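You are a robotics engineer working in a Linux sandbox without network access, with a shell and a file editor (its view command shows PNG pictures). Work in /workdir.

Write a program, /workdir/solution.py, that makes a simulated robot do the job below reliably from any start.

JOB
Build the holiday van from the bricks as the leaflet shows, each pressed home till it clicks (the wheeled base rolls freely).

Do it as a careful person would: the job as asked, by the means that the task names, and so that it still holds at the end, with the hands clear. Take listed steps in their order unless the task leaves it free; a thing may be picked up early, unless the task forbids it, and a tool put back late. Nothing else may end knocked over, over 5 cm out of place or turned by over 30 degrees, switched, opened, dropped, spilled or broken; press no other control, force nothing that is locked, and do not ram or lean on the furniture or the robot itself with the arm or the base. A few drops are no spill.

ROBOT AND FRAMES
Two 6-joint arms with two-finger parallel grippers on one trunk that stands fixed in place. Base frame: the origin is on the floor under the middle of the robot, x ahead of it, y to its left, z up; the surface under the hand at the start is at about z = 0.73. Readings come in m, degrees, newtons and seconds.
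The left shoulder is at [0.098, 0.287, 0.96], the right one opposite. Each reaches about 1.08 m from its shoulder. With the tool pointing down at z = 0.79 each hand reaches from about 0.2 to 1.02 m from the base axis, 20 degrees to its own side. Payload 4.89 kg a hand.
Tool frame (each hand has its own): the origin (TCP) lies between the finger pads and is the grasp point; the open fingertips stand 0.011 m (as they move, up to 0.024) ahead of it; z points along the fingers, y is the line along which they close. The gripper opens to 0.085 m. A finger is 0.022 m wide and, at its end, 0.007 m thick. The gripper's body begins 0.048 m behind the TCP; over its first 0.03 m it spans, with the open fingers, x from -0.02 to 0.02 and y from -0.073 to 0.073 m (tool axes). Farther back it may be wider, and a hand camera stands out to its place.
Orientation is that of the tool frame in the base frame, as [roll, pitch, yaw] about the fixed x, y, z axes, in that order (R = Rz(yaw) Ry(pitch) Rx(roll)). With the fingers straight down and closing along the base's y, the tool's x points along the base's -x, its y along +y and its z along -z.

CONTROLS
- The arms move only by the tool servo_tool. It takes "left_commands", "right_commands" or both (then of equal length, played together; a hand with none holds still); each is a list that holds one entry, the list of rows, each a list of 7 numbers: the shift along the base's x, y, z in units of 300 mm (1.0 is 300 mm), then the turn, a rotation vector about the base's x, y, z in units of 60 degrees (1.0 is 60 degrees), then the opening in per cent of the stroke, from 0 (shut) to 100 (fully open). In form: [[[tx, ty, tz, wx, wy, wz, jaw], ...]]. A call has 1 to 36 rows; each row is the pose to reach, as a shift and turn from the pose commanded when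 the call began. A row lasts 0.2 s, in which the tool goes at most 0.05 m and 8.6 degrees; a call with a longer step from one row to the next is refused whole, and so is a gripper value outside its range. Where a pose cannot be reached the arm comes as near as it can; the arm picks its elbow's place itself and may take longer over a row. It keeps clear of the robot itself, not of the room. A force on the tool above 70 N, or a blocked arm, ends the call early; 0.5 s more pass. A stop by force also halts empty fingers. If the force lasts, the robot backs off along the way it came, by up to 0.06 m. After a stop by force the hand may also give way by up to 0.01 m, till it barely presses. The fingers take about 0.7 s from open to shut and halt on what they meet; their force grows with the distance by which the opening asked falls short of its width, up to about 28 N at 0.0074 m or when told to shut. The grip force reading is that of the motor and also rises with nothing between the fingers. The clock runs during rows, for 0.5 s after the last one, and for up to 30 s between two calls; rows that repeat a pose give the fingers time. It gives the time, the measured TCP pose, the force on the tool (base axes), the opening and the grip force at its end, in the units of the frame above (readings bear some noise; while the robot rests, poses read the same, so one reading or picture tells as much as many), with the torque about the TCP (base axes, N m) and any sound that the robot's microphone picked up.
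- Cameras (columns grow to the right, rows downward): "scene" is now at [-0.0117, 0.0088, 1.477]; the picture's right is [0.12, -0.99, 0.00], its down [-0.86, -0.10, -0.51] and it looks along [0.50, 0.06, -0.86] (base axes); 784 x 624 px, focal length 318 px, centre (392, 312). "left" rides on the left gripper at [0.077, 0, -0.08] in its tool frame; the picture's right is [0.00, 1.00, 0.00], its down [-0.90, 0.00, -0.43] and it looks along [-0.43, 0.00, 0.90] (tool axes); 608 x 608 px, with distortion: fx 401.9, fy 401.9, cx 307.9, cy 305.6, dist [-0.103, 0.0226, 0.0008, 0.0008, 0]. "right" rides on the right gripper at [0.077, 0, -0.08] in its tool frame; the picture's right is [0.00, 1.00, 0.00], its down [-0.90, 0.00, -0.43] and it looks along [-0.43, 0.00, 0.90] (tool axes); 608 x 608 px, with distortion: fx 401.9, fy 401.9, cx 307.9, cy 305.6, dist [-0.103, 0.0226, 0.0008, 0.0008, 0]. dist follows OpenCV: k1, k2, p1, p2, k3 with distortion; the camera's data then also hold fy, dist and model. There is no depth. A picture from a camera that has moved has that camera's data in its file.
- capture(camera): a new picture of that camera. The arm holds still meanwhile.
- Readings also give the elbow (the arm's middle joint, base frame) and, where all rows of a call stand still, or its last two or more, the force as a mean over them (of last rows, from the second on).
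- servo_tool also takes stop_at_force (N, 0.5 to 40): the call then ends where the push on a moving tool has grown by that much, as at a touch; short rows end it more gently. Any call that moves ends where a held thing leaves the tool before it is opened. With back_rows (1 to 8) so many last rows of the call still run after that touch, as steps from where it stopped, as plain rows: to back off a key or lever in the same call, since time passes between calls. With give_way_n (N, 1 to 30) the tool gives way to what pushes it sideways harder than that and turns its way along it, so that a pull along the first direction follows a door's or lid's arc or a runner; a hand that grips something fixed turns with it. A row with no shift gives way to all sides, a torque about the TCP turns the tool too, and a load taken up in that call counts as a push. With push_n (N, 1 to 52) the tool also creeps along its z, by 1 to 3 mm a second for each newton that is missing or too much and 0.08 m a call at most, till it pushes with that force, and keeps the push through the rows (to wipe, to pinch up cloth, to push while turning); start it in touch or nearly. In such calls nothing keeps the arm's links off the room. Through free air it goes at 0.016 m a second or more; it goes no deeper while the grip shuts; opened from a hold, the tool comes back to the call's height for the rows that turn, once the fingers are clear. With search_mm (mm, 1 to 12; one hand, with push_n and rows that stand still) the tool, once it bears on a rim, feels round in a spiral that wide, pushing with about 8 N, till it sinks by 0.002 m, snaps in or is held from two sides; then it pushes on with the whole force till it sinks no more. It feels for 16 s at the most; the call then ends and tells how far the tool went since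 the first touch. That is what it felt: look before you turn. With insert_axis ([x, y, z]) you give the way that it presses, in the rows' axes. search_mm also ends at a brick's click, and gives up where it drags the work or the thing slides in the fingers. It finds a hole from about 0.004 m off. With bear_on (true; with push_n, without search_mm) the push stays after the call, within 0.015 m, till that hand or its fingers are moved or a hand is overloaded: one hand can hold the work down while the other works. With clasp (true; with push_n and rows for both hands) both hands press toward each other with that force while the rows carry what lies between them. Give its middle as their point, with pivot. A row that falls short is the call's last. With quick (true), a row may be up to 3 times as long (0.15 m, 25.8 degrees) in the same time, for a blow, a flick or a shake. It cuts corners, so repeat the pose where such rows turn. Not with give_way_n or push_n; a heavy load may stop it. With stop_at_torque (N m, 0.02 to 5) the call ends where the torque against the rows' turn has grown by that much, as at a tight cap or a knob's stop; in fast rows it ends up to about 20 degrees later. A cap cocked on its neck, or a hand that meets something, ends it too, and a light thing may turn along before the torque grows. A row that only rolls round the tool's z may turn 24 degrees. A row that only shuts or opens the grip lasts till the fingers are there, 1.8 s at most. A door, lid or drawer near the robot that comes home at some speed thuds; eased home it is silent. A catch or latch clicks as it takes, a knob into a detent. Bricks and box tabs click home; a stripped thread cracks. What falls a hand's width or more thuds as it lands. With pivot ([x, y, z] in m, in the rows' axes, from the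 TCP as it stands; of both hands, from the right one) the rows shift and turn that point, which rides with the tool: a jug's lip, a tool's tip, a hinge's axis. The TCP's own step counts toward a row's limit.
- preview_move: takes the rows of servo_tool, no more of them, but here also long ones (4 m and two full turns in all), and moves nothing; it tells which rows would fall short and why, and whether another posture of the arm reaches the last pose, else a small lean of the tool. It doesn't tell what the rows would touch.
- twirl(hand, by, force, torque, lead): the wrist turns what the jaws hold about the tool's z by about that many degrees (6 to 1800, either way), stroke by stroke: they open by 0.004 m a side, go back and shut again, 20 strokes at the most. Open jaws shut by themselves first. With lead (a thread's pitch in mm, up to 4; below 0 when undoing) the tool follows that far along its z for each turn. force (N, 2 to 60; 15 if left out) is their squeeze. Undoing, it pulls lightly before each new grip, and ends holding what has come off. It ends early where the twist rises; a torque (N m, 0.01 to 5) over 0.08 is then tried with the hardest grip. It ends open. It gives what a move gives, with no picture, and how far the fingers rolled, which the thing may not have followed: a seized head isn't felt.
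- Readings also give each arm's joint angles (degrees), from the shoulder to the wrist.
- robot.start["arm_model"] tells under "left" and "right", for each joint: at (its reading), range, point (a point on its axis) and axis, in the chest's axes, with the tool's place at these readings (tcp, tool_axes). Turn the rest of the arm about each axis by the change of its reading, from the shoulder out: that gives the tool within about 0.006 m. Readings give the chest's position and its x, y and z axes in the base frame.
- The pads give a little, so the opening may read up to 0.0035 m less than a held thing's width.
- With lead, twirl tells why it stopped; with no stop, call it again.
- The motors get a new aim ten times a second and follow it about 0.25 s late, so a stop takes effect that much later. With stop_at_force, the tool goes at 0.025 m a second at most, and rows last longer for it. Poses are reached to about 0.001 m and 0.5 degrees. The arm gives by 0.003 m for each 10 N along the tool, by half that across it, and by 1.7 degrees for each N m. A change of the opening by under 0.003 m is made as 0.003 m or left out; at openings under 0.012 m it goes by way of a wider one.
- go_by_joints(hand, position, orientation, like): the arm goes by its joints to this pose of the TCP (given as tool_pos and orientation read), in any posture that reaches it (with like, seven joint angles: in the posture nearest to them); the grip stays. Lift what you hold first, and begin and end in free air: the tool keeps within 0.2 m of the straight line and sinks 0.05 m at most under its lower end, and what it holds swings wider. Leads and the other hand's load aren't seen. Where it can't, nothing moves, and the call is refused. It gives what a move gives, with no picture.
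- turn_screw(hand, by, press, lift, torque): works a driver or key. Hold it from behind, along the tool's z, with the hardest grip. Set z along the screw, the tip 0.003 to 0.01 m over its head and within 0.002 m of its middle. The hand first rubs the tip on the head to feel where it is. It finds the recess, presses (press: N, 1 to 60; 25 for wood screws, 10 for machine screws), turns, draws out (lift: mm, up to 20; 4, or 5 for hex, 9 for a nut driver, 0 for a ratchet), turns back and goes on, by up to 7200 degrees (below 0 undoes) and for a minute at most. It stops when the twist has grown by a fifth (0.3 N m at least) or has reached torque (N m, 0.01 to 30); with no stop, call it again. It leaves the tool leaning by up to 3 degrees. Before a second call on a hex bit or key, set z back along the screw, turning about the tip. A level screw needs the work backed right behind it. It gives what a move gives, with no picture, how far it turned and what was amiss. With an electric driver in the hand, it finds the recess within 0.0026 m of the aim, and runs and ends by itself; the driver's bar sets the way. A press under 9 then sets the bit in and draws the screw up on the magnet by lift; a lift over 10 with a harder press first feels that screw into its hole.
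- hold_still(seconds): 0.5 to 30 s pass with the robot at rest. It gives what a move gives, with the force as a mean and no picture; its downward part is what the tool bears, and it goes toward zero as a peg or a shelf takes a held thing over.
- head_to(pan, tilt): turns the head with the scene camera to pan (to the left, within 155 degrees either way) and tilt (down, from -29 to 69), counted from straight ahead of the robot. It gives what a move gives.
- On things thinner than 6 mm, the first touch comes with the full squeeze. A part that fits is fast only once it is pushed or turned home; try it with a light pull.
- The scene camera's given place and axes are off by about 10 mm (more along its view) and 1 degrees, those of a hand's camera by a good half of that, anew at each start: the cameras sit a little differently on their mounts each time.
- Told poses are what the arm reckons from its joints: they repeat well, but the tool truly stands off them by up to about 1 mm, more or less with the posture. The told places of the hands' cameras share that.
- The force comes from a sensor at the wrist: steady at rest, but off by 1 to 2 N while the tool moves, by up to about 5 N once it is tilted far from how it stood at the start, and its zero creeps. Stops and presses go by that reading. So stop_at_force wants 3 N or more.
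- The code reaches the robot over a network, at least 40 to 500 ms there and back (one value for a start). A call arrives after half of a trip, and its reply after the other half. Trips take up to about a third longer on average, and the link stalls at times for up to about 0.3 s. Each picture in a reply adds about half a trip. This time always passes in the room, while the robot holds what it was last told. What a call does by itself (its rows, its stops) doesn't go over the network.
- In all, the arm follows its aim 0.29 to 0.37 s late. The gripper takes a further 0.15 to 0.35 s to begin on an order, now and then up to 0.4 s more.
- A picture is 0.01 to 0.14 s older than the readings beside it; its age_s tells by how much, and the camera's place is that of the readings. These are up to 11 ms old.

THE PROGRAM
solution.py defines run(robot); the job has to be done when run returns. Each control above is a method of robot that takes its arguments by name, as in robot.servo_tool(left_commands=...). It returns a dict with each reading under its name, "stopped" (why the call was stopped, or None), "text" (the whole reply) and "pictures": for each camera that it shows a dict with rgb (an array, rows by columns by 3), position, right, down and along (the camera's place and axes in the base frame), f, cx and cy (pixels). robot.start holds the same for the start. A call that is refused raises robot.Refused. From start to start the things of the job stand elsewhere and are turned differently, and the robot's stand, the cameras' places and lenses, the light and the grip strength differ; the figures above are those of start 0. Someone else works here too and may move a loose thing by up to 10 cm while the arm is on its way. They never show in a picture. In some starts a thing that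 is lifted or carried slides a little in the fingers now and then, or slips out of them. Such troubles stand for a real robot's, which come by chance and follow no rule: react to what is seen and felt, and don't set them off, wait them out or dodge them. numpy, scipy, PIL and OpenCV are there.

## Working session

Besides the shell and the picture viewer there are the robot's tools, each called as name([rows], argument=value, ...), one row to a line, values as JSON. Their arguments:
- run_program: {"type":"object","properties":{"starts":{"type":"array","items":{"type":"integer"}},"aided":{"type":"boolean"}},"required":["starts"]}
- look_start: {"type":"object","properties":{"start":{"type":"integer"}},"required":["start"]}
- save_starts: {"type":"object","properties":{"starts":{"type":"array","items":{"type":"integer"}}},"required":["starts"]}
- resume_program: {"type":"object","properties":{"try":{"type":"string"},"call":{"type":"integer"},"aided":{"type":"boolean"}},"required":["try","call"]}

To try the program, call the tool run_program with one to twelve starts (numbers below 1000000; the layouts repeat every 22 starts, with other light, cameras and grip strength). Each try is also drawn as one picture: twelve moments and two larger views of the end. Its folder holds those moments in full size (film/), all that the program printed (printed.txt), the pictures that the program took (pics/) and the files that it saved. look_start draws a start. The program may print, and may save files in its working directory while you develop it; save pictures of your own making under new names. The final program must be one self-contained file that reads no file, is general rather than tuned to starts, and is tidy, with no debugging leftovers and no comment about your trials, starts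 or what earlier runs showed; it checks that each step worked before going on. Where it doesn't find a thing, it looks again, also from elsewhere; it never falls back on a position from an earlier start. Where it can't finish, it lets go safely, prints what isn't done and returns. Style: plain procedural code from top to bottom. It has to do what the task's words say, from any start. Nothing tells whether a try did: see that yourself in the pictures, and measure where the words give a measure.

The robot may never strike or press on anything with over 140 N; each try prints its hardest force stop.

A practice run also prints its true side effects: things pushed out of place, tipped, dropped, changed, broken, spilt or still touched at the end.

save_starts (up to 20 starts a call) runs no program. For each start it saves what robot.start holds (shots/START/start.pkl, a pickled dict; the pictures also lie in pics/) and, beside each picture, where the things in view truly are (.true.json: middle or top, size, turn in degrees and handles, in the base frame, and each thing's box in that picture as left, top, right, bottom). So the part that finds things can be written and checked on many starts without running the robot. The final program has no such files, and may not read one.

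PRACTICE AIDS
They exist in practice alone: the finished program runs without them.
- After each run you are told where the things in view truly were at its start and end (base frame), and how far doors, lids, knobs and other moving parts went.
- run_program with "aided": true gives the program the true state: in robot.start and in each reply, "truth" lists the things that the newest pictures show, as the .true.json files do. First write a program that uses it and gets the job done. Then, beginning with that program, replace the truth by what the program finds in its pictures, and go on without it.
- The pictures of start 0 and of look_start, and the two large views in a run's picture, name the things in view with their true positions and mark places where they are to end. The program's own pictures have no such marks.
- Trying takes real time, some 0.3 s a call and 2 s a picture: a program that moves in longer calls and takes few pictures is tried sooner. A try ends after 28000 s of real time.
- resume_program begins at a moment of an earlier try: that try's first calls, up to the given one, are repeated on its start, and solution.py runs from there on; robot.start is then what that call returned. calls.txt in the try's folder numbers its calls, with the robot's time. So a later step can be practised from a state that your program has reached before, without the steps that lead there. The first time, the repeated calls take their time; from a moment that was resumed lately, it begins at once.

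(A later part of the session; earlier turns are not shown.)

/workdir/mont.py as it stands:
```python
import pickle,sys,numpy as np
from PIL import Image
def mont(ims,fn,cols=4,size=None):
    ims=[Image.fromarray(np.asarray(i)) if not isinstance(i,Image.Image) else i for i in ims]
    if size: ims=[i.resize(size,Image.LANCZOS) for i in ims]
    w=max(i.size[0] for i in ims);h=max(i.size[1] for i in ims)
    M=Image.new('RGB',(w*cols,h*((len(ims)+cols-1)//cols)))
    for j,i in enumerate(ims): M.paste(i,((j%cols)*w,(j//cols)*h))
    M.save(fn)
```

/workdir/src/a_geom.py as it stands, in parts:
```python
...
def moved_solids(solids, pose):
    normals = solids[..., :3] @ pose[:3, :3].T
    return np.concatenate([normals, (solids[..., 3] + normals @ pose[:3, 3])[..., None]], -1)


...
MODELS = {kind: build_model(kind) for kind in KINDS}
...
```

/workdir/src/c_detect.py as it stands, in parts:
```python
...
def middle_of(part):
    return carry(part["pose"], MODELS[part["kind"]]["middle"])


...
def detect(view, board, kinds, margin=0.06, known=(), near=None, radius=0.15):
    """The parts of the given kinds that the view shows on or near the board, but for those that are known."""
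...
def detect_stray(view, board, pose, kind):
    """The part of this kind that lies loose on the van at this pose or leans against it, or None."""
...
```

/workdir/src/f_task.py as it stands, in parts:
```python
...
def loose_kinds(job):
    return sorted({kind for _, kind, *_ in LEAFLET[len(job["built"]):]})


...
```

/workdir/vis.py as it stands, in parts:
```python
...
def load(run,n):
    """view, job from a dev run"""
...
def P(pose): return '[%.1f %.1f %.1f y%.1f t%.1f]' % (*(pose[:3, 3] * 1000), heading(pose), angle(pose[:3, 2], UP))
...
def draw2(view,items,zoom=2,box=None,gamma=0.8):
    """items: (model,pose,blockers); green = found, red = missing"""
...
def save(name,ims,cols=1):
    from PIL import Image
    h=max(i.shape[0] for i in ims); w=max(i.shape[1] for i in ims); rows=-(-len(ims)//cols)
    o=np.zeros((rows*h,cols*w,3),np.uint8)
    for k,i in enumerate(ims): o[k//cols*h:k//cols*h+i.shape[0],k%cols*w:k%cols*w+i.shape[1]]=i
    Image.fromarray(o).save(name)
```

```bash
cd /workdir; sed -n '/BUILD 1 /,/BUILD 2 /p' runs/020_start83/log.txt | cut -c6-200 | sed -n '/> put_on/,$p' | grep -v "see_held\|track_van" | head -40; grep -h "CAPTURE" runs/020_*/log.txt | cut -c1-260 | sort | uniq | head -20; ls runs/020_start83 | grep -v view | head -30; head -5 runs/020_start83/calls.txt
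```

```text
 73  > put_on ([-48.0 0.0 31.9 y0.0 t0.0])
 74   . l 11  [687.6 245.2 836.6 y-45.8 t179.7] [-0.78  0.21  0.17] F [-0.3, -0.4, 0.0] w63.6 t207 
 75    look left view24
 75   = measure None [-1.9 -0.3 41.8 y-0.0 t1.0]
 76   . l 2  [687.7 245.3 836.6 y-45.8 t179.3] [-0.17 -0.14  0.  ] F [-0.5, -0.3, -0.3] w63.6 t209 
 77   . l 11 {'stop_at_force': 5} [688.6 245.3 800.6 y-45.8 t179.1] [ 0.73 -0.14  0.06] F [-0.2, 0.0, 0.1] w63.6 t212 
 78    look left view25
 78   = measure None [-0.5 0.1 6.1 y-0.1 t0.9]
 79   . l 2  [689.2 244.5 800.4 y-45.8 t179.8] [ 0.11 -0.14  0.12] F [0.1, 0.2, -0.2] w63.6 t215 
 80   . l 9  [689.9 244.1 797.6 y-45.8 t179.5] [ 0.77 -0.48  7.73] F [-1.6, -1.2, 17.3] w63.6 t218 
 81    look left view26
 81   = measure None [0.3 -0.1 3.1 y0.2 t0.4]
 82   . l 3  [690.0 243.9 797.2 y-45.8 t179.4] [ 0.87 -0.68  9.89] F [-1.9, -1.4, 21.3] w63.6 t220 
 83    look left view27
 83   = measure None [-0.0 0.0 -0.1 y0.2 t0.3]
 84   . l 4  [690.2 243.8 794.1 y-45.8 t179.5] [ 1.07 -0.78 10.71] F [-2.6, -2.1, 23.6] w63.6 t223 
 85    look left view28
 85   = measure None [-0.0 -0.0 -0.2 y0.2 t0.4]
 86   . l 6  [690.6 243.6 789.8 y-45.8 t179.5] [ 1.47 -0.98 12.44] F [-2.7, -2.2, 26.8] w63.6 t226 
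 87    look left view29
 87   = measure None [0.1 -0.0 -0.5 y0.1 t0.6]
 88   . l 6  [690.2 243.9 789.8 y-45.8 t179.5] [-0.4  0.3  0. ] F [-0.7, -0.3, 0.9] w63.6 t229 
 89  . l 1  [690.2 243.8 789.8 y-45.8 t179.5] [-0.4  0.2  0. ] F [-0.2, -0.1, -0.2] w76.0 t231 
 90  . l 4  [690.1 244.8 844.7 y-45.8 t179.6] [-0.04  0.42 -0.1 ] F [-0.1, -0.1, 0.0] w76.0 t233 
 91   look left view30
 91  = check_seat [-0.2 0.0 -0.4 y-0.1 t0.0] 
 91  > push_home (left, brick, [-48.0 0.0 31.9 y0.0 t0.0])
 92   . l 1  [690.1 244.7 844.7 y-45.8 t179.5] [-0.02  0.15 -0.06] F [0.0, 0.0, -0.5] w0.0 t236 
 93   . l 7 {'stop_at_force': 6} [692.4 241.0 826.5 y-45.8 t180.0] [-0.23 -0.27 -0.56] F [0.2, -0.1, 0.3] w0.0 t239 
 94   . l 7  [692.6 240.5 821.2 y-45.8 t179.9] [ 0.06 -0.66  2.33] F [-0.5, 0.0, 4.4] w0.0 t241 
 95   . l 9  [694.0 239.8 821.1 y-45.8 t179.6] [ 1.46 -1.36 12.85] F [-2.0, -1.9, 27.9] w0.0 t244 
 96   . l 5  [694.4 239.6 821.0 y-45.8 t179.6] [ 1.86 -1.56 17.29] F [-4.5, -4.0, 36.1] w0.0 t246 
 97   . l 5  [695.0 238.6 821.2 y-45.8 t179.4] [ 2.46 -2.56 21.95] F [-3.9, -3.4, 46.0] w0.0 t248 
 98   . l 4  [695.3 238.4 821.2 y-45.8 t179.3] [ 2.76 -2.76 25.55] F [-5.7, -4.9, 52.6] w0.0 t250 
 99   . l 10  [695.5 238.5 821.4 y-45.8 t179.6] [0.2 0.1 0.2] F [0.3, 0.4, 0.7] w0.0 t253 
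100   . l 5  [692.5 241.1 855.1 y-45.8 t180.0] [-0.13 -0.17  0.04] F [0.1, -0.1, -0.7] w0.0 t255 
101   . l 1  [692.5 241.0 855.0 y-45.8 t180.0] [-0.08 -0.2  -0.08] F [0.0, 0.0, -0.7] w70.0 t257 
102   look left view31
102  = check_seat [-0.1 0.1 -0.4 y-0.0 t0.0] 
102  > push_home (left, brick, [-48.0 0.0 31.9 y0.0 t0.0])
  31  10   CAPTURE heard? ['stopped', 'text', 'taken', 'pictures'] taken
  32  10   CAPTURE heard? ['stopped', 'text', 'taken', 'pictures'] taken
  33  10   CAPTURE heard? ['stopped', 'text', 'taken', 'pictures'] taken
  34  10   CAPTURE heard? ['stopped', 'text', 'taken', 'pictures'] taken
  35  10   CAPTURE heard? ['stopped', 'text', 'taken', 'pictures'] taken
calls.txt
film
film.png
log.txt
pics
printed.txt
solution.py
state00.pkl
state01.pkl
state02.pkl
state03.pkl
state04.pkl
state05.pkl
state06.pkl
state07.pkl
state08.pkl
state09.pkl
state10.pkl
state11.pkl
state12.pkl
state13.pkl
1 2.4 s servo_tool
2 5.0 s servo_tool
3 5.4 s capture
4 10.9 s servo_tool
5 11.3 s capture
```

```bash
cd /workdir; sed -n '/BUILD 9 /,/BUILD 10 /p' runs/020_start85/log.txt | cut -c6-260 | sed -n '/> push_home/,$p' | grep -v "see_held\|track_van" | head -40; echo; sed -n '/BUILD 5 /,/BUILD 6 /p' runs/020_start85/log.txt | cut -c6-200 | sed -n '/> put_on/,$p' | grep -v "see_held" | head -90
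```

```text
326  > push_home (right, plate, [-40.0 0.0 89.5 y0.0 t0.0])
327   . r 1  [647.7 224.4 905.8 y-46.3 t179.7] [-0.24 -0.08 -0.14] F [0.8, 0.4, -0.1] w0.0 t727 
328   . r 11 {'stop_at_force': 6} [649.2 222.9 871.9 y-46.3 t179.7] [-0.08 -0.1  -0.22] F [1.0, 1.2, 0.0] w0.0 t730 
329   . r 7  [649.1 222.7 867.6 y-46.3 t179.6] [-0.15 -0.26  3.67] F [0.1, 0.0, 5.7] w0.0 t733 
330   . r 9  [648.8 222.8 867.4 y-46.3 t179.5] [-0.45 -0.16 13.5 ] F [-2.5, -2.7, 23.1] w0.0 t736 
331   . r 6  [649.6 223.1 866.0 y-46.3 t179.8] [ 0.35  0.14 18.81] F [-0.1, 0.2, 3.1] w0.0 t738 heard: click STOP stopped in row 6 (right hand): the force on the tool passed its limit at 70 N (the readings are from after the stop); the commanded pose is n
332   . r 1  [649.5 223.2 865.9 y-46.3 t179.7] [-0.1  0.1 -0.1] F [1.0, 1.4, 3.0] w0.0 t739 
333   . r 5  [649.4 223.2 899.3 y-46.3 t179.7] [ 0.12  0.2  -0.82] F [1.5, 1.8, -0.3] w0.0 t741 
334   . r 1  [649.4 223.2 899.2 y-46.3 t179.7] [ 0.07  0.12 -0.59] F [1.5, 1.5, -0.3] w69.9 t743 
335   look right view86
335  = check_seat [-0.2 -0.0 -0.3 y0.0 t0.0] 
335  #### BUILD 10 plate

179  > put_on ([-48.0 0.0 51.1 y0.0 t0.0])
180   . r 19  [732.7 69.6 874.7 y-149.3 t179.8] [-0.51  0.06 -0.19] F [1.2, 0.3, 0.7] w63.7 t433 
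181   . r 16  [638.7 232.8 874.5 y-45.9 t179.9] [ 0.16 -0.1  -0.33] F [1.0, 0.4, 0.3] w63.7 t438 
182    look right view48
182    = track_van True van[671.6 198.9 742.0 y-46.0 t0.0] s0.69/1.00 r0
182   = measure None [0.3 -0.1 59.2 y0.1 t0.1]
183   . r 2  [638.9 232.7 874.7 y-46.0 t179.9] [ 0.37 -0.45  0.2 ] F [0.8, 0.4, 0.1] w63.7 t440 
184   . r 15 {'stop_at_force': 5} [638.1 233.0 820.8 y-46.0 t179.9] [-0.43 -0.15 -0.23] F [0.9, 0.6, 0.8] w63.7 t444 
185    look right view49
185    = track_van True van[671.4 199.0 741.9 y-46.0 t0.0] s0.62/0.72 r0
185   = measure None [-0.1 -0.5 5.5 y0.0 t0.3]
186   . r 2  [637.8 234.0 821.1 y-46.0 t179.6] [-0.62  0.61  0.07] F [0.3, 0.5, 0.1] w63.7 t446 
187   . r 2  [637.8 234.0 821.1 y-46.0 t179.6] [-0.62  0.61  0.07] F [0.4, 0.6, 0.1] w63.7 t447 
188   . r 2  [638.5 233.5 821.0 y-46.0 t179.6] [ 0.08  0.11 -0.03] F [0.5, 0.8, 0.3] w63.7 t448 
189   . r 9  [638.7 233.8 819.0 y-46.0 t179.7] [0.25 0.37 8.06] F [1.4, 1.8, 13.2] w63.7 t451 
190    look right view50
190    = track_van True van[671.3 199.5 742.5 y-46.0 t0.0] s0.51/0.71 r0
190   = measure None [0.3 0.8 3.0 y0.0 t0.3]
191   . r 5  [638.8 233.9 818.9 y-45.9 t179.7] [ 0.35  0.47 12.37] F [-4.5, -4.1, 24.2] w63.7 t454 
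192    look right view51
192     = track_van True van[671.2 199.6 742.6 y-45.9 t0.0] s0.49/0.71 r0
192    = track_van True van[671.2 199.6 742.6 y-45.9 t0.0] s0.49/0.71 r0
192   = measure None [0.4 0.9 2.8 y0.0 t0.3]
193   . r 3  [638.8 233.9 818.9 y-45.9 t179.6] [ 0.35  0.47 14.98] F [-0.1, 0.2, 23.5] w63.7 t457 
194    look right view52
194    = track_van True van[671.2 199.7 742.6 y-45.9 t0.0] s0.51/0.71 r0
194   = measure None [0.5 0.8 2.9 y0.0 t0.3]
195   . r 6  [639.2 233.6 818.5 y-45.9 t179.8] [ 0.75  0.17 20.66] F [-2.7, -1.4, 35.1] w63.7 t460 
196    look right view53
196     = track_van True van[671.7 199.4 742.2 y-45.9 t0.0] s0.49/0.71 r0
196    = track_van True van[671.7 199.4 742.2 y-45.9 t0.0] s0.49/0.71 r0
196   = measure None [0.4 0.8 3.0 y-0.0 t0.3]
197   . r 8  [639.2 233.6 818.5 y-45.9 t179.4] [0. 0. 0.] F [0.1, 1.0, 1.3] w63.7 t464 
198  . r 1  [639.2 233.5 818.5 y-45.9 t179.4] [ 0.  -0.1  0. ] F [0.4, 1.0, 0.7] w75.7 t465 
199  . r 4  [639.3 233.5 873.4 y-45.9 t179.4] [ 0.64 -0.11 -0.1 ] F [0.9, 0.5, 0.1] w75.7 t467 
200   look right view54
200   = track_van True van[672.0 199.1 742.2 y-45.8 t0.0] s0.67/0.77 r0
200  = check_seat [0.7 -5.3 3.8 y-0.0 t0.0] 
200  > fetch (brick, [-48.0 0.0 51.1 y0.0 t0.0])
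200   > search_round (brick, [672.  199.1 789.1])
201    . r 19  [423.2 -264.8 1095.4 y-166.6 t179.7] [-0.73 -0.15  0.06] F [1.0, 1.2, 0.6] w75.7 t473 
202    . r 3  [399.9 -319.8 1120.5 y-179.9 t179.7] [-0.1  0.2  0.5] F [1.6, 1.4, 0.1] w75.7 t474 
203    . l 14  [672.2 198.8 909.1 y160.2 t179.7] [ 0.22 -0.33 -0.01] F [-0.5, 0.0, 0.6] w85.3 t478 
204    look left view55
204    = track_van True van[672.4 198.6 741.0 y-45.9 t0.0] s0.51/1.00 r0
204    = detect_stray brick[636.0 228.5 796.6 y134.0 t1.4] s0.70/1.00 r254 
204    = detect () 
204   < search_round True 
204   = plan_for <left brick tool[638.4 226.0 817.8 y-46.0 t178.6] w64/75 BUILD> 
204   > inspect (left, brick[636.0 228.5 796.6 y134.0 t1.4] s0.70/1.00 r254, 134)
205    . l 19  [643.6 222.4 897.1 y-79.2 t179.9] [-0.1   0.23  0.33] F [0.0, -0.6, 0.3] w85.3 t494 
206    . l 6  [635.8 229.3 893.5 y-45.9 t179.9] [0.02 0.64 0.16] F [-0.3, 0.0, 0.8] w85.3 t496 
207    look left view56
207    = track_van True van[671.7 198.7 741.7 y-45.8 t0.0] s0.56/1.00 r0
207   < inspect brick[634.7 229.2 796.2 y134.1 t0.7] s0.81/1.00 r254 
207   = plan_for <left brick tool[634.8 229.1 817.3 y-45.9 t179.3] w64/69 BUILD> 
207   > grasp (<left brick tool[634.8 229.1 817.3 y-45.9 t179.3] w64/69 BUILD>)
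208    . l 3  [634.8 228.7 872.4 y-45.9 t179.2] [-0.51  0.08  0.12] F [0.0, -0.5, 0.7] w68.4 t499 
209    . l 15 {'stop_at_force': 6} [635.3 229.0 817.2 y-45.9 t179.2] [ 0.46 -0.06 -0.08] F [-0.5, -0.3, 0.5] w68.4 t503 
210    . l 1  [635.3 228.9 817.4 y-45.9 t179.2] [ 0.28 -0.14  0.15] F [-0.7, -0.3, 1.0] w63.7 t505 
210   < grasp True 
210  < fetch True 
210  > put_on ([-48.0 0.0 51.1 y0.0 t0.0])
211   . l 5  [637.9 232.9 875.1 y-45.9 t179.9] [-0.32 -0.27  0.27] F [-0.7, -0.9, 0.0] w63.7 t506 
212    look left view57
212    = track_van True van[672.0 198.9 741.5 y-45.9 t0.0] s0.70/1.00 r0
212   = measure None [-0.7 -0.7 61.8 y-0.0 t0.1]
213   . l 2  [639.0 233.5 875.2 y-45.9 t179.8] [0.07 0.57 0.1 ] F [-1.0, -0.4, 0.0] w63.7 t509 
214   . l 16 {'stop_at_force': 5} [638.8 233.4 819.2 y-45.9 t179.8] [-0.13  0.47  0.14] F [-0.2, -0.5, 0.2] w63.7 t513 
215    look left view58
215    = track_van True van[671.7 198.7 741.7 y-45.9 t0.0] s0.62/0.73 r0
215   = measure None [-0.3 0.3 5.4 y0.0 t0.4]
216   . l 2  [639.4 232.7 819.4 y-45.9 t179.7] [ 0.44 -0.23 -0.19] F [-0.1, 0.1, 0.7] w63.7 t515 
217   . l 2  [639.4 232.8 819.4 y-45.9 t179.7] [ 0.44 -0.13 -0.19] F [-0.2, 0.2, 0.8] w63.7 t516 
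218   . l 2  [639.4 232.6 819.4 y-45.9 t179.4] [ 0.44 -0.33 -0.19] F [0.0, 0.5, 0.3] w63.7 t518 
219   . l 2  [637.9 233.1 819.7 y-45.9 t179.5] [-1.06  0.17  0.11] F [0.3, -1.1, 0.4] w63.7 t519 
220   . l 2  [639.2 232.6 819.6 y-45.9 t179.8] [ 0.24 -0.33  0.01] F [-0.1, -0.5, 0.5] w63.7 t520 
221   . l 2  [638.9 232.7 819.6 y-45.9 t179.8] [-0.06 -0.23  0.01] F [-0.3, -0.6, 0.4] w63.7 t522 
222   . l 9  [639.3 232.5 816.2 y-45.9 t179.9] [ 0.37 -0.34  6.69] F [-2.7, -2.8, 13.3] w63.7 t524 
223    look left view59
223    = track_van True van[672.4 197.5 741.6 y-46.2 t0.0] s0.62/0.71 r0
223   = measure None [-0.7 -0.1 2.5 y0.3 t0.3]
224   . l 5  [639.5 232.2 813.7 y-45.9 t180.0] [ 0.57 -0.64  8.56] F [-1.2, -2.2, 18.3] w63.7 t527 
225    look left view60
225    = track_van True van[672.7 197.6 741.7 y-46.2 t0.0] s0.58/0.71 r0
225   = measure None [-0.6 -0.1 0.0 y0.3 t0.2]
226   . l 5  [640.8 231.0 813.0 y-45.9 t179.8] [ 1.87 -1.84 13.12] F [-3.2, -2.2, 29.0] w63.7 t530 heard: click 
227   . l 6  [641.0 230.7 812.9 y-45.9 t179.8] [ 0.2 -0.3 -0.1] F [-0.5, -1.1, 0.5] w63.7 t532 
228  . l 1  [641.0 230.8 812.9 y-45.9 t179.8] [ 0.2 -0.2 -0.1] F [0.0, -1.1, 0.1] w75.7 t534 
229  . l 4  [640.9 230.9 868.2 y-45.9 t179.8] [0.04 0.33 0.3 ] F [-0.1, -0.3, -0.3] w75.7 t535 
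```

```bash
cd /workdir; cat runs/020_start68/printed.txt; sed -n '/BUILD 6 /,$p' runs/020_start68/log.txt | cut -c1-215 | grep -v "look \|see_held True\|= detect ()" | awk '!/^ *[0-9]+ +[0-9]+ +\. / || /STOP|heard|short by/' | sed 's/  */ /g' | head -130
```

```text
The window slipped out of the fingers.
The window isn't on yet: something is in its way.
Not done: the window of step 5 and all after it aren't on.
built 7 real 4182 s, 496 calls, cpu 1365 s, 356 MB
1067 199 #### BUILD 6 window
1067 199 > fetch (window, [-8.0 24.0 51.1 y0.0 t0.0])
1067 199 = plan_for <left window tool[496.4 188.2 782.1 y103.1 t180.0] w16/27 BUILD> 
1067 199 > inspect (left, window[496.4 188.2 741.7 y103.1 t0.0] s0.74/1.00 r407, -76.94)
1080 203 = detect (window[496.6 188.4 741.5 y103.1 t0.0] s0.87/1.00 r436, window[476.7 72.5 741.3 y29.4 t0.0] s0.83/1.00 r601) 
1080 203 < inspect window[496.6 188.4 741.9 y103.1 t0.0] s0.87/1.00 r436 
1080 203 = plan_for <left window tool[496.6 188.4 782.2 y103.1 t180.0] w16/27 BUILD> 
1080 203 > grasp (<left window tool[496.6 188.4 782.2 y103.1 t180.0] w16/27 BUILD>)
1090 206 < grasp True 
1090 206 < fetch True 
1090 206 > put_on ([-8.0 24.0 51.1 y0.0 t0.0])
1095 207 . l 20 [549.4 199.9 894.2 y166.4 t179.8] [-42.69 -9.68 0.04] F [-0.6, 0.6, -0.5] w7.2 t434 heard: thud STOP stopped in row 13 (left hand): the held thing left the tool; the commanded pose is now the m
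1095 207 = measure it slipped out [-66.3 -105.9 60.7 y-147.8 t0.2]
1095 207 < put_on it slipped out 
1095 207 > note_loss ()
1095 207 > fetch (window, [-8.0 24.0 51.1 y0.0 t0.0])
1095 207 > search_round (window, [549.4 199.9 894.2])
1099 209 = track_van True van[660.0 203.9 740.2 y-46.0 t0.0] s0.65/1.00 r0
1109 209 = detect_stray window[693.7 221.4 869.6 y-58.5 t141.3] s0.65/1.00 r163 
1120 209 = detect (plate[554.1 34.7 740.3 y118.7 t0.0] s0.79/0.36 r267, window[536.9 197.7 741.0 y151.7 t0.0] s0.72/0.66 r214) 
1120 209 < search_round True 
1122 209 = plan_for <right window tool[706.1 208.0 870.4 y-16.4 t125.6] w16/27 down[692.4 3.7 775.4 y120.0 t115.0][688.6 10.3 758.8 y-60.0 t45.0]> 
1122 209 > inspect (right, window[693.7 221.4 869.6 y-58.5 t141.3] s0.65/1.00 r163, 148.4)
1150 213 = track_van True van[659.1 204.5 741.0 y-45.9 t0.0] s0.50/1.00 r0
1156 213 > search_round (window, [707. 222.6 853. ])
1173 217 = track_van True van[660.0 203.8 739.8 y-46.0 t0.0] s0.61/1.00 r0
1190 217 = detect_stray window[536.3 196.6 740.1 y151.6 t1.5] s0.75/0.67 r173 
1203 217 = detect (plate[554.0 34.8 740.2 y118.6 t0.0] s0.79/0.37 r280, window[832.3 247.3 748.5 y2.7 t41.4] s0.60/0.97 r128, window[873.8 184.0 766.2 y113.1 t47.2] s0.53/1.00 r136) 
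1203 217 < search_round True 
1203 217 = plan_for <left window tool[536.9 197.7 781.4 y151.7 t180.0] w16/27 BUILD> 
1203 217 > inspect (left, window[536.9 197.7 741.0 y151.7 t0.0] s0.72/0.66 r214, -28.33)
1225 219 = track_van True van[660.1 203.7 741.1 y-45.9 t0.0] s0.67/0.85 r0
1225 219 = detect (window[537.3 197.1 740.8 y151.7 t0.0] s0.90/1.00 r386) 
1225 219 < inspect window[537.3 197.1 741.6 y151.7 t0.0] s0.90/1.00 r386 
1225 219 = plan_for <left window tool[537.3 197.1 782.0 y151.7 t180.0] w16/27 BUILD> 
1225 219 > grasp (<left window tool[537.3 197.1 782.0 y151.7 t180.0] w16/27 BUILD>)
1235 222 < grasp True 
1235 222 < fetch True 
1235 222 > put_on ([-8.0 24.0 51.1 y0.0 t0.0])
1247 225 = track_van True van[659.6 204.0 741.9 y-45.9 t0.0] s0.64/0.80 r0
1247 225 = measure None [-0.7 0.2 60.5 y-0.1 t0.3]
1256 228 = track_van True van[660.0 204.2 742.1 y-46.1 t0.0] s0.63/0.72 r0
1256 228 = measure None [-2.2 -0.3 20.6 y0.1 t0.4]
1265 232 = track_van True van[659.8 204.0 742.0 y-46.0 t0.0] s0.63/0.67 r0
1265 232 = measure None [0.4 0.3 6.3 y-0.1 t0.7]
1277 234 . l 9 [671.5 226.4 833.0 y-46.1 t179.9] [ 0.38 -0.38 4.05] F [-1.2, 0.3, 8.4] w15.2 t540 heard: click 
1289 238 = track_van True van[660.2 203.6 741.5 y-46.2 t0.0] s0.65/0.83 r0
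1289 238 = check_seat [0.2 0.0 0.2 y-0.1 t0.0] 
1289 238 #### BUILD 7 window
1289 238 > fetch (window, [-8.0 -24.0 51.1 y0.0 t0.0])
1289 238 = plan_for <left window tool[477.0 72.1 780.8 y29.4 t180.0] w16/27 BUILD> 
1289 238 > inspect (left, window[477.0 72.1 740.4 y29.4 t0.0] s0.82/1.00 r443, -150.6)
1302 242 = detect (plate[554.5 34.8 741.3 y118.6 t0.0] s0.85/1.00 r789, window[477.0 72.6 741.1 y29.3 t0.0] s0.91/1.00 r385) 
1302 242 < inspect window[477.0 72.6 741.7 y29.3 t0.0] s0.91/1.00 r385 
1302 242 = plan_for <left window tool[477.0 72.6 782.1 y29.3 t180.0] w16/27 BUILD> 
1302 242 > grasp (<left window tool[477.0 72.6 782.1 y29.3 t180.0] w16/27 BUILD>)
1311 245 < grasp True 
1311 245 < fetch True 
1311 245 > put_on ([-8.0 -24.0 51.1 y0.0 t0.0])
1330 249 = track_van True van[660.6 203.6 741.4 y-46.2 t0.0] s0.64/0.85 r0
1330 249 = measure None [-2.5 0.1 60.7 y-0.2 t0.3]
1338 251 . l 11 {'stop_at_force': 5} [636.6 192.9 856.1 y-46.5 t179.6] [-0.31 -0.59 1.56] F [-0.2, 0.1, 0.6] w15.2 t579 STOP stopped in row 11 (left hand): the force on the tool changed by as much as was asked; t
1338 251 < put_on something is in its way 
1338 251 > put_back ()
1338 251 > set_down ([524.5 290.4 783.3 y150.0 t179.7])
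1363 256 . l 31 {'stop_at_force': 3} [524.6 290.4 785.7 y150.2 t179.8] [-0.21 0.11 19.27] F [-0.6, 0.4, 0.2] w15.2 t595 STOP stopped in row 9 (left hand): the force on the tool changed by as much as was asked; t
1368 258 > fetch (window, [-8.0 -24.0 51.1 y0.0 t0.0])
1368 258 > search_round (window, [660.6 203.6 788.3])
1372 260 = track_van True van[661.0 203.3 740.5 y-46.3 t0.0] s0.65/1.00 r0
1382 260 = detect_stray window[689.5 229.0 866.3 y-58.2 t141.5] s0.62/1.00 r149 
1390 260 = detect (plate[554.1 34.7 740.6 y118.7 t0.0] s0.81/0.40 r302) 
1390 260 < search_round True 
1393 260 = plan_for <right window tool[703.2 211.8 869.9 y-16.2 t125.5] w16/27 down[694.7 -0.2 777.6 y120.0 t115.0][688.6 10.3 758.8 y-60.0 t45.0]> 
1393 260 > inspect (right, window[689.5 229.0 866.3 y-58.2 t141.5] s0.62/1.00 r149, 148.4)
1420 264 = track_van True van[660.0 203.5 741.1 y-46.2 t0.0] s0.50/1.00 r0
1420 264 = track_van True van[660.0 203.5 741.1 y-46.2 t0.0] s0.50/1.00 r0
1428 264 > search_round (window, [702.7 230.2 849.6])
1448 268 = track_van True van[661.0 203.4 740.6 y-46.2 t0.0] s0.58/1.00 r0
1462 268 = detect_stray window[674.4 229.7 882.0 y-56.4 t143.1] s0.68/1.00 r144 
1472 268 = detect (plate[554.1 34.6 740.5 y118.7 t0.0] s0.80/0.37 r278, window[874.2 183.8 766.4 y113.0 t47.2] s0.55/0.91 r127) 
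1472 268 < search_round True 
1475 268 = plan_for <right window tool[687.3 216.7 881.7 y-13.1 t122.7] w16/27 down[692.4 3.7 775.4 y120.0 t115.0][688.6 10.3 758.8 y-60.0 t45.0]> 
1475 268 > inspect (right, window[674.4 229.7 882.0 y-56.4 t143.1] s0.68/1.00 r144, 149.6)
1506 272 = track_van True van[660.2 203.3 741.7 y-46.2 t0.0] s0.51/1.00 r0
1513 272 > search_round (window, [687. 232. 864.9])
1532 276 = track_van True van[660.9 203.4 740.0 y-46.2 t0.0] s0.63/1.00 r0
1545 276 = detect_stray window[690.2 227.1 866.6 y-59.3 t140.6] s0.63/1.00 r154 
1554 276 = detect (plate[553.9 34.7 740.1 y118.6 t0.0] s0.79/0.38 r288, window[875.1 183.8 765.0 y114.0 t46.3] s0.53/0.93 r143) 
1554 276 < search_round True 
1556 276 = plan_for <right window tool[706.4 209.7 867.3 y-8.2 t118.7] w16/27 down[693.6 1.6 775.7 y120.0 t115.0][687.2 12.8 755.7 y-60.0 t35.0]> 
1556 276 > inspect (right, window[690.2 227.1 866.6 y-59.3 t140.6] s0.63/1.00 r154, 221.3)
1556 276 > search_round (window, [703.7 227.9 850.1])
1579 278 = track_van True van[661.0 203.1 740.4 y-46.2 t0.0] s0.65/1.00 r0
1591 278 = detect_stray window[695.8 222.2 865.8 y-41.4 t147.3] s0.53/1.00 r131 
1600 278 = detect (plate[554.1 34.3 740.4 y118.7 t0.0] s0.79/0.36 r269, window[875.8 183.6 764.8 y114.3 t46.1] s0.53/1.00 r136) 
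1624 281 = track_van True van[660.6 203.5 741.3 y-46.2 t0.0] s0.65/1.00 r0
1634 281 = detect_stray None 
1644 281 = detect (window[524.4 291.9 739.7 y150.0 t0.0] s0.72/0.56 r149) 
1668 285 = track_van True van[660.0 203.3 741.1 y-46.2 t0.0] s0.70/1.00 r0
1678 285 = detect_stray None 
1679 285 = detect (plate[553.9 35.3 741.1 y118.5 t0.0] s0.69/1.00 r566, window[524.8 290.8 741.3 y150.2 t0.0] s0.74/1.00 r449) 
1695 288 = track_van True van[660.7 203.5 741.3 y-46.2 t0.0] s0.65/1.00 r0
1702 288 = detect_stray None 
1719 288 = detect (window[525.2 291.1 740.7 y150.1 t0.0] s0.84/1.00 r446) 
1746 291 = track_van True van[660.3 203.3 740.3 y-46.2 t0.0] s0.70/1.00 r0
1753 291 = detect_stray None 
1765 291 = detect (plate[553.9 35.2 740.7 y118.6 t0.0] s0.75/1.00 r708, window[525.0 290.7 740.9 y150.1 t0.0] s0.77/1.00 r390, window[907.6 182.3 766.0 y133.8 t167.7] s0.51/0.84 r136) 
1765 291 < search_round True 
1766 291 = plan_for <right window tool[706.4 209.7 867.3 y-8.2 t118.7] w16/27 down[693.6 1.6 775.7 y120.0 t115.0][687.2 12.8 755.7 y-60.0 t35.0]> 
1766 291 > inspect (right, window[690.2 227.1 866.6 y-59.3 t140.6] s0.63/1.00 r154, 81.33)
1794 294 = track_van True van[660.7 203.4 741.6 y-46.1 t0.0] s0.55/1.00 r0
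1798 294 > search_round (window, [703.7 227.9 850.1])
1812 297 = track_van True van[661.1 203.4 740.2 y-46.3 t0.0] s0.62/1.00 r0
1822 297 = detect_stray window[671.7 234.3 880.3 y-55.9 t143.4] s0.68/1.00 r144 
1827 297 = detect (plate[554.1 34.7 740.4 y118.7 t0.0] s0.80/0.38 r291, window[873.4 183.9 766.9 y113.1 t47.1] s0.53/1.00 r136) 
1827 297 < search_round True 
1829 297 = plan_for <right window tool[684.6 221.4 879.9 y-12.5 t122.3] w16/27 down[692.4 3.7 775.4 y120.0 t115.0][688.6 10.3 758.8 y-60.0 t45.0]> 
1829 297 > inspect (right, window[671.7 234.3 880.3 y-55.9 t143.4] s0.68/1.00 r144, 279.9)
1855 300 = track_van True van[660.6 203.0 741.7 y-46.2 t0.0] s0.61/1.00 r0
1861 300 > search_round (window, [684.1 236.7 863.1])
1876 303 = track_van True van[661.0 203.3 740.3 y-46.2 t0.0] s0.63/1.00 r0
1885 303 = detect_stray window[692.1 223.7 868.4 y-58.9 t140.9] s0.64/1.00 r151 
1893 303 = detect (plate[554.1 34.7 740.6 y118.6 t0.0] s0.80/0.38 r292, window[875.2 183.7 765.4 y114.0 t46.4] s0.52/0.86 r123) 
1893 303 < search_round True 
1894 303 = plan_for <right window tool[708.4 206.5 868.9 y-7.6 t118.3] w16/27 down[693.6 1.6 775.7 y120.0 t115.0][687.2 12.8 755.7 y-60.0 t35.0]> 
1894 303 > inspect (right, window[692.1 223.7 868.4 y-58.9 t140.9] s0.64/1.00 r151, 21.56)
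1917 306 = track_van True van[660.8 203.0 742.0 y-46.3 t0.0] s0.60/1.00 r0
1923 306 > search_round (window, [705.5 224.8 851.8])
1938 309 = track_van True van[661.0 203.2 740.3 y-46.2 t0.0] s0.64/1.00 r0
1948 309 = detect_stray window[699.9 211.5 873.6 y-58.3 t141.5] s0.54/1.00 r145 
```

```bash
cd /workdir; grep -n "look\|detect_stray" runs/020_start68/log.txt | sed -n '/ 209 /p;/ 260 /p;/ 217 /p' | cut -c1-150; cat > t33.py <<'E'
from vis import *
import sys,time
run,n,kind=sys.argv[1],int(sys.argv[2]),sys.argv[3]
v,job=load(run,n)
t=time.time(); s=detect_stray(v,job['board'],job['van']['pose'],kind); print(time.time()-t, s and (P(s['pose']),s['support'],s['rating'],s['spare']))
t=time.time(); f=detect(v,job['board'],loose_kinds(job),0.15,[job['van']],middle_of(job['van']),0.22); print(time.time()-t,[(p['kind'],P(p['pose']),round(p['support'],2),round(p['rating']),round(p['spare'])) for p in f])
vb=[moved_solids(MODELS['van']['bodies'],job['van']['pose'])]
items=[(MODELS[p['kind']],p['pose'],vb) for p in ([s] if s else [])+f]
save('o.png',[draw2(v,items,1.3,(0,0,608,608))])
E
n=$(grep " 217 .*look" runs/020_start68/log.txt | sed 's/.*view//'); echo $n; n=$(grep " 260 .*look" runs/020_start68/log.txt | sed 's/.*view//'); python3 t33.py 020_start68 $n window
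```

```text
437:1098 209    look left view57
439:1109 209    = detect_stray window[693.7 221.4 869.6 y-58.5 t141.3] s0.65/1.00 r163 
454:1171 217    look left view59
456:1190 217    = detect_stray window[536.3 196.6 740.1 y151.6 t1.5] s0.75/0.67 r173 
542:1371 260    look left view68
544:1382 260    = detect_stray window[689.5 229.0 866.3 y-58.2 t141.5] s0.62/1.00 r149 
59
9.408322095870972 ('[689.5 229.0 866.3 y-58.2 t141.5]', 0.6180987958106638, np.float64(149.3937281131317), np.float64(6.228235352293405))
7.449168920516968 [('plate', '[554.1 34.7 740.6 y118.7 t0.0]', 0.81, 302, 0), ('window', '[830.8 246.9 750.3 y2.8 t41.9]', 0.62, 127, 0), ('window', '[875.1 183.7 765.8 y113.3 t46.8]', 0.53, 142, 51)]
```

View /workdir/o.png

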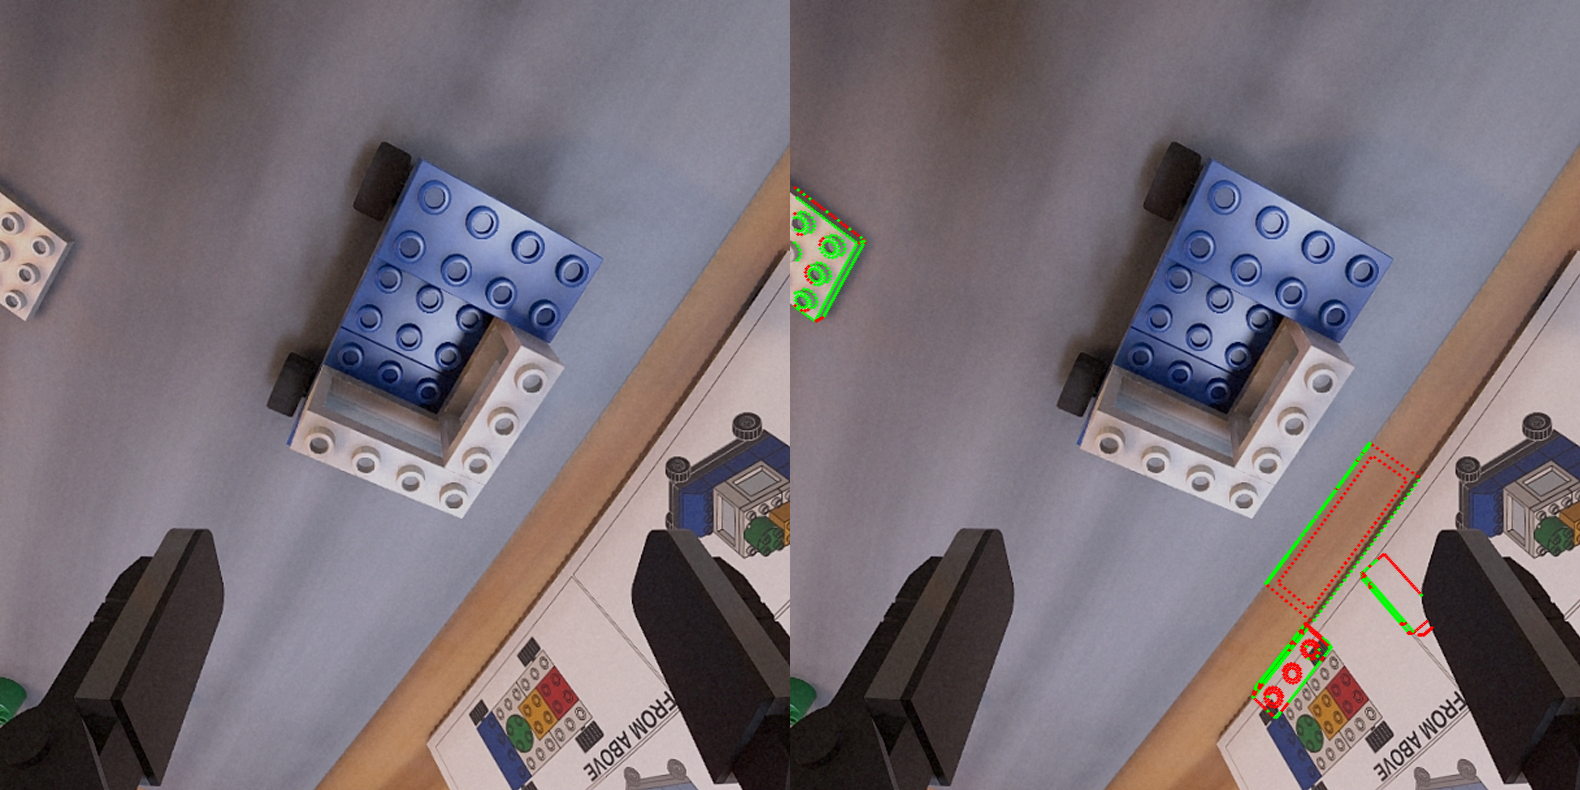

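```bash
cd /workdir; grep -ho "heard: [a-z, ]*" runs/01[78]*/log.txt runs/020*/log.txt | sort | uniq -c; grep -l "pop" runs/*/log.txt; sed -n '/BUILD 10 /,/BUILD 11 /p' runs/020_start83/log.txt | cut -c6-200 | sed -n '/> put_on/,$p' | grep -v "track_van\|look" | head -60
```

```text
    212 heard: click 
      1 heard: click, pop 
      3 heard: pop 
      1 heard: pop, click 
      3 heard: thud 
runs/017_start44/log.txt
runs/020_start83/log.txt
336  > put_on ([8.0 0.0 89.5 y0.0 t0.0])
337   . l 21  [751.4 154.1 879.6 y111.0 t179.9] [0.03 0.22 0.16] F [-0.2, -0.3, -0.4] w63.6 t826 
338   . l 4  [742.7 179.8 879.5 y131.1 t179.8] [0.33 0.23 0.07] F [0.0, -0.1, -0.3] w63.6 t828 
339    = see_held True [-0.6 -0.4 19.5 y180.0 t179.7]
339   = measure None [2.3 0.1 28.1 y-0.2 t0.3]
340   . l 2  [741.8 180.5 879.4 y131.0 t179.5] [-0.33  0.26 -0.1 ] F [0.0, -0.4, -0.5] w63.6 t831 
341   . l 7 {'stop_at_force': 5} [742.0 180.3 857.1 y131.6 t179.5] [-0.13  0.06 -0.09] F [0.1, -0.2, 0.1] w63.6 t833 
342    = see_held True [-0.6 0.2 19.4 y180.0 t180.0]
342   = measure None [1.0 0.5 5.8 y0.3 t0.5]
343   . l 2  [740.9 180.3 857.0 y131.1 t179.7] [-0.07 -0.55 -0.09] F [0.3, 0.3, 0.1] w63.6 t836 
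344   . l 2  [740.9 180.2 857.0 y131.1 t179.7] [-0.07 -0.65 -0.09] F [0.0, 0.0, 0.4] w63.6 t837 
345   . l 2  [741.1 181.5 857.0 y131.6 t179.7] [ 0.13  0.65 -0.09] F [-0.1, -0.3, -0.3] w63.6 t839 
346   . l 2  [741.0 181.4 857.0 y131.6 t179.7] [ 0.03  0.55 -0.09] F [0.1, -0.2, -0.3] w63.6 t840 
347   . l 2  [741.1 180.3 857.2 y131.1 t179.7] [ 0.13 -0.55  0.11] F [-0.2, -0.3, -0.3] w63.6 t842 
348   . l 2  [741.1 180.4 857.2 y131.1 t179.7] [ 0.13 -0.45  0.11] F [-0.3, -0.4, -0.2] w63.6 t843 
349   . l 2  [741.0 181.3 857.0 y131.1 t179.7] [ 0.03  0.45 -0.09] F [-0.5, -0.4, 0.0] w63.6 t845 
350   . l 9  [741.6 180.6 854.5 y131.3 t179.7] [ 0.62 -0.43  7.61] F [-0.8, -1.1, 13.7] w63.6 t848 
351    = see_held True [-0.6 -0.2 20.1 y-180.0 t179.5]
351   = measure None [0.5 -0.0 2.6 y0.0 t0.8]
352   . l 4  [741.5 180.3 853.1 y131.2 t179.5] [ 0.52 -0.73 10.39] F [-1.4, -1.6, 20.0] w63.6 t851 
353    = see_held True [-0.8 0.3 19.5 y-180.0 t178.2]
353   = measure None [0.5 -0.0 2.0 y-0.1 t2.3]
354   . l 5  [742.2 179.8 851.7 y131.2 t179.5] [ 1.22 -1.23 13.49] F [-1.8, -1.9, 25.5] w63.6 t854 
355    = see_held True [-1.0 0.3 18.7 y-180.0 t177.0]
355   = measure None [0.5 0.0 1.2 y-0.0 t3.5]
356   . l 5  [742.2 179.6 848.3 y131.2 t179.5] [ 1.22 -1.43 15.27] F [-2.2, -2.4, 29.7] w63.6 t857 
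357    = see_held True [-1.0 0.2 16.4 y-180.0 t179.8]
357   = measure None [0.3 0.0 0.2 y-0.0 t0.7]
358   . l 7  [741.8 180.1 848.3 y131.2 t179.6] [-0.4  0.5  0. ] F [-0.6, -0.3, 0.6] w63.6 t861 heard: pop 
359  . l 1  [741.8 180.0 848.3 y131.2 t179.5] [-0.4  0.4  0. ] F [-0.1, 0.0, -0.1] w75.6 t863 
360  . l 4  [741.2 180.7 903.8 y131.2 t179.5] [-0.27  0.37  0.5 ] F [-0.2, -0.1, -0.8] w76.0 t865 
361  = check_seat [0.1 -0.0 0.3 y-0.1 t0.0] 
361  > push_home (left, plate, [8.0 0.0 89.5 y0.0 t0.0])
362   . l 1  [741.1 180.5 903.6 y131.2 t179.5] [-0.26  0.02  0.1 ] F [-0.2, -0.1, -0.5] w0.0 t868 
363   . l 10 {'stop_at_force': 6} [741.4 179.5 871.7 y131.2 t179.7] [-0.58 -0.15 -0.2 ] F [-0.5, 0.2, 0.0] w0.0 t871 
364   . l 7  [742.0 179.2 866.3 y131.2 t179.9] [ 0.25 -0.39  2.58] F [-1.0, -1.0, 5.4] w0.0 t874 
365   . l 9  [743.0 177.9 866.0 y131.2 t179.6] [ 1.25 -1.69 12.45] F [-2.5, -2.0, 24.2] w0.0 t877 heard: click 
366   . l 6  [743.3 177.7 866.2 y131.2 t179.7] [ 0.3 -0.2  0.2] F [-0.3, -0.2, 0.2] w0.0 t879 
367   . l 5  [741.7 180.1 899.5 y131.2 t179.7] [-0.28  0.45 -0.4 ] F [-0.5, -0.4, -0.4] w0.0 t881 
368   . l 1  [741.7 179.9 899.7 y131.2 t179.7] [-0.17  0.07 -0.04] F [-0.2, -0.2, -0.4] w70.0 t883 
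369  = check_seat [0.1 -0.0 -0.0 y-0.0 t0.0] 
369  #### BUILD 11 yellow
```

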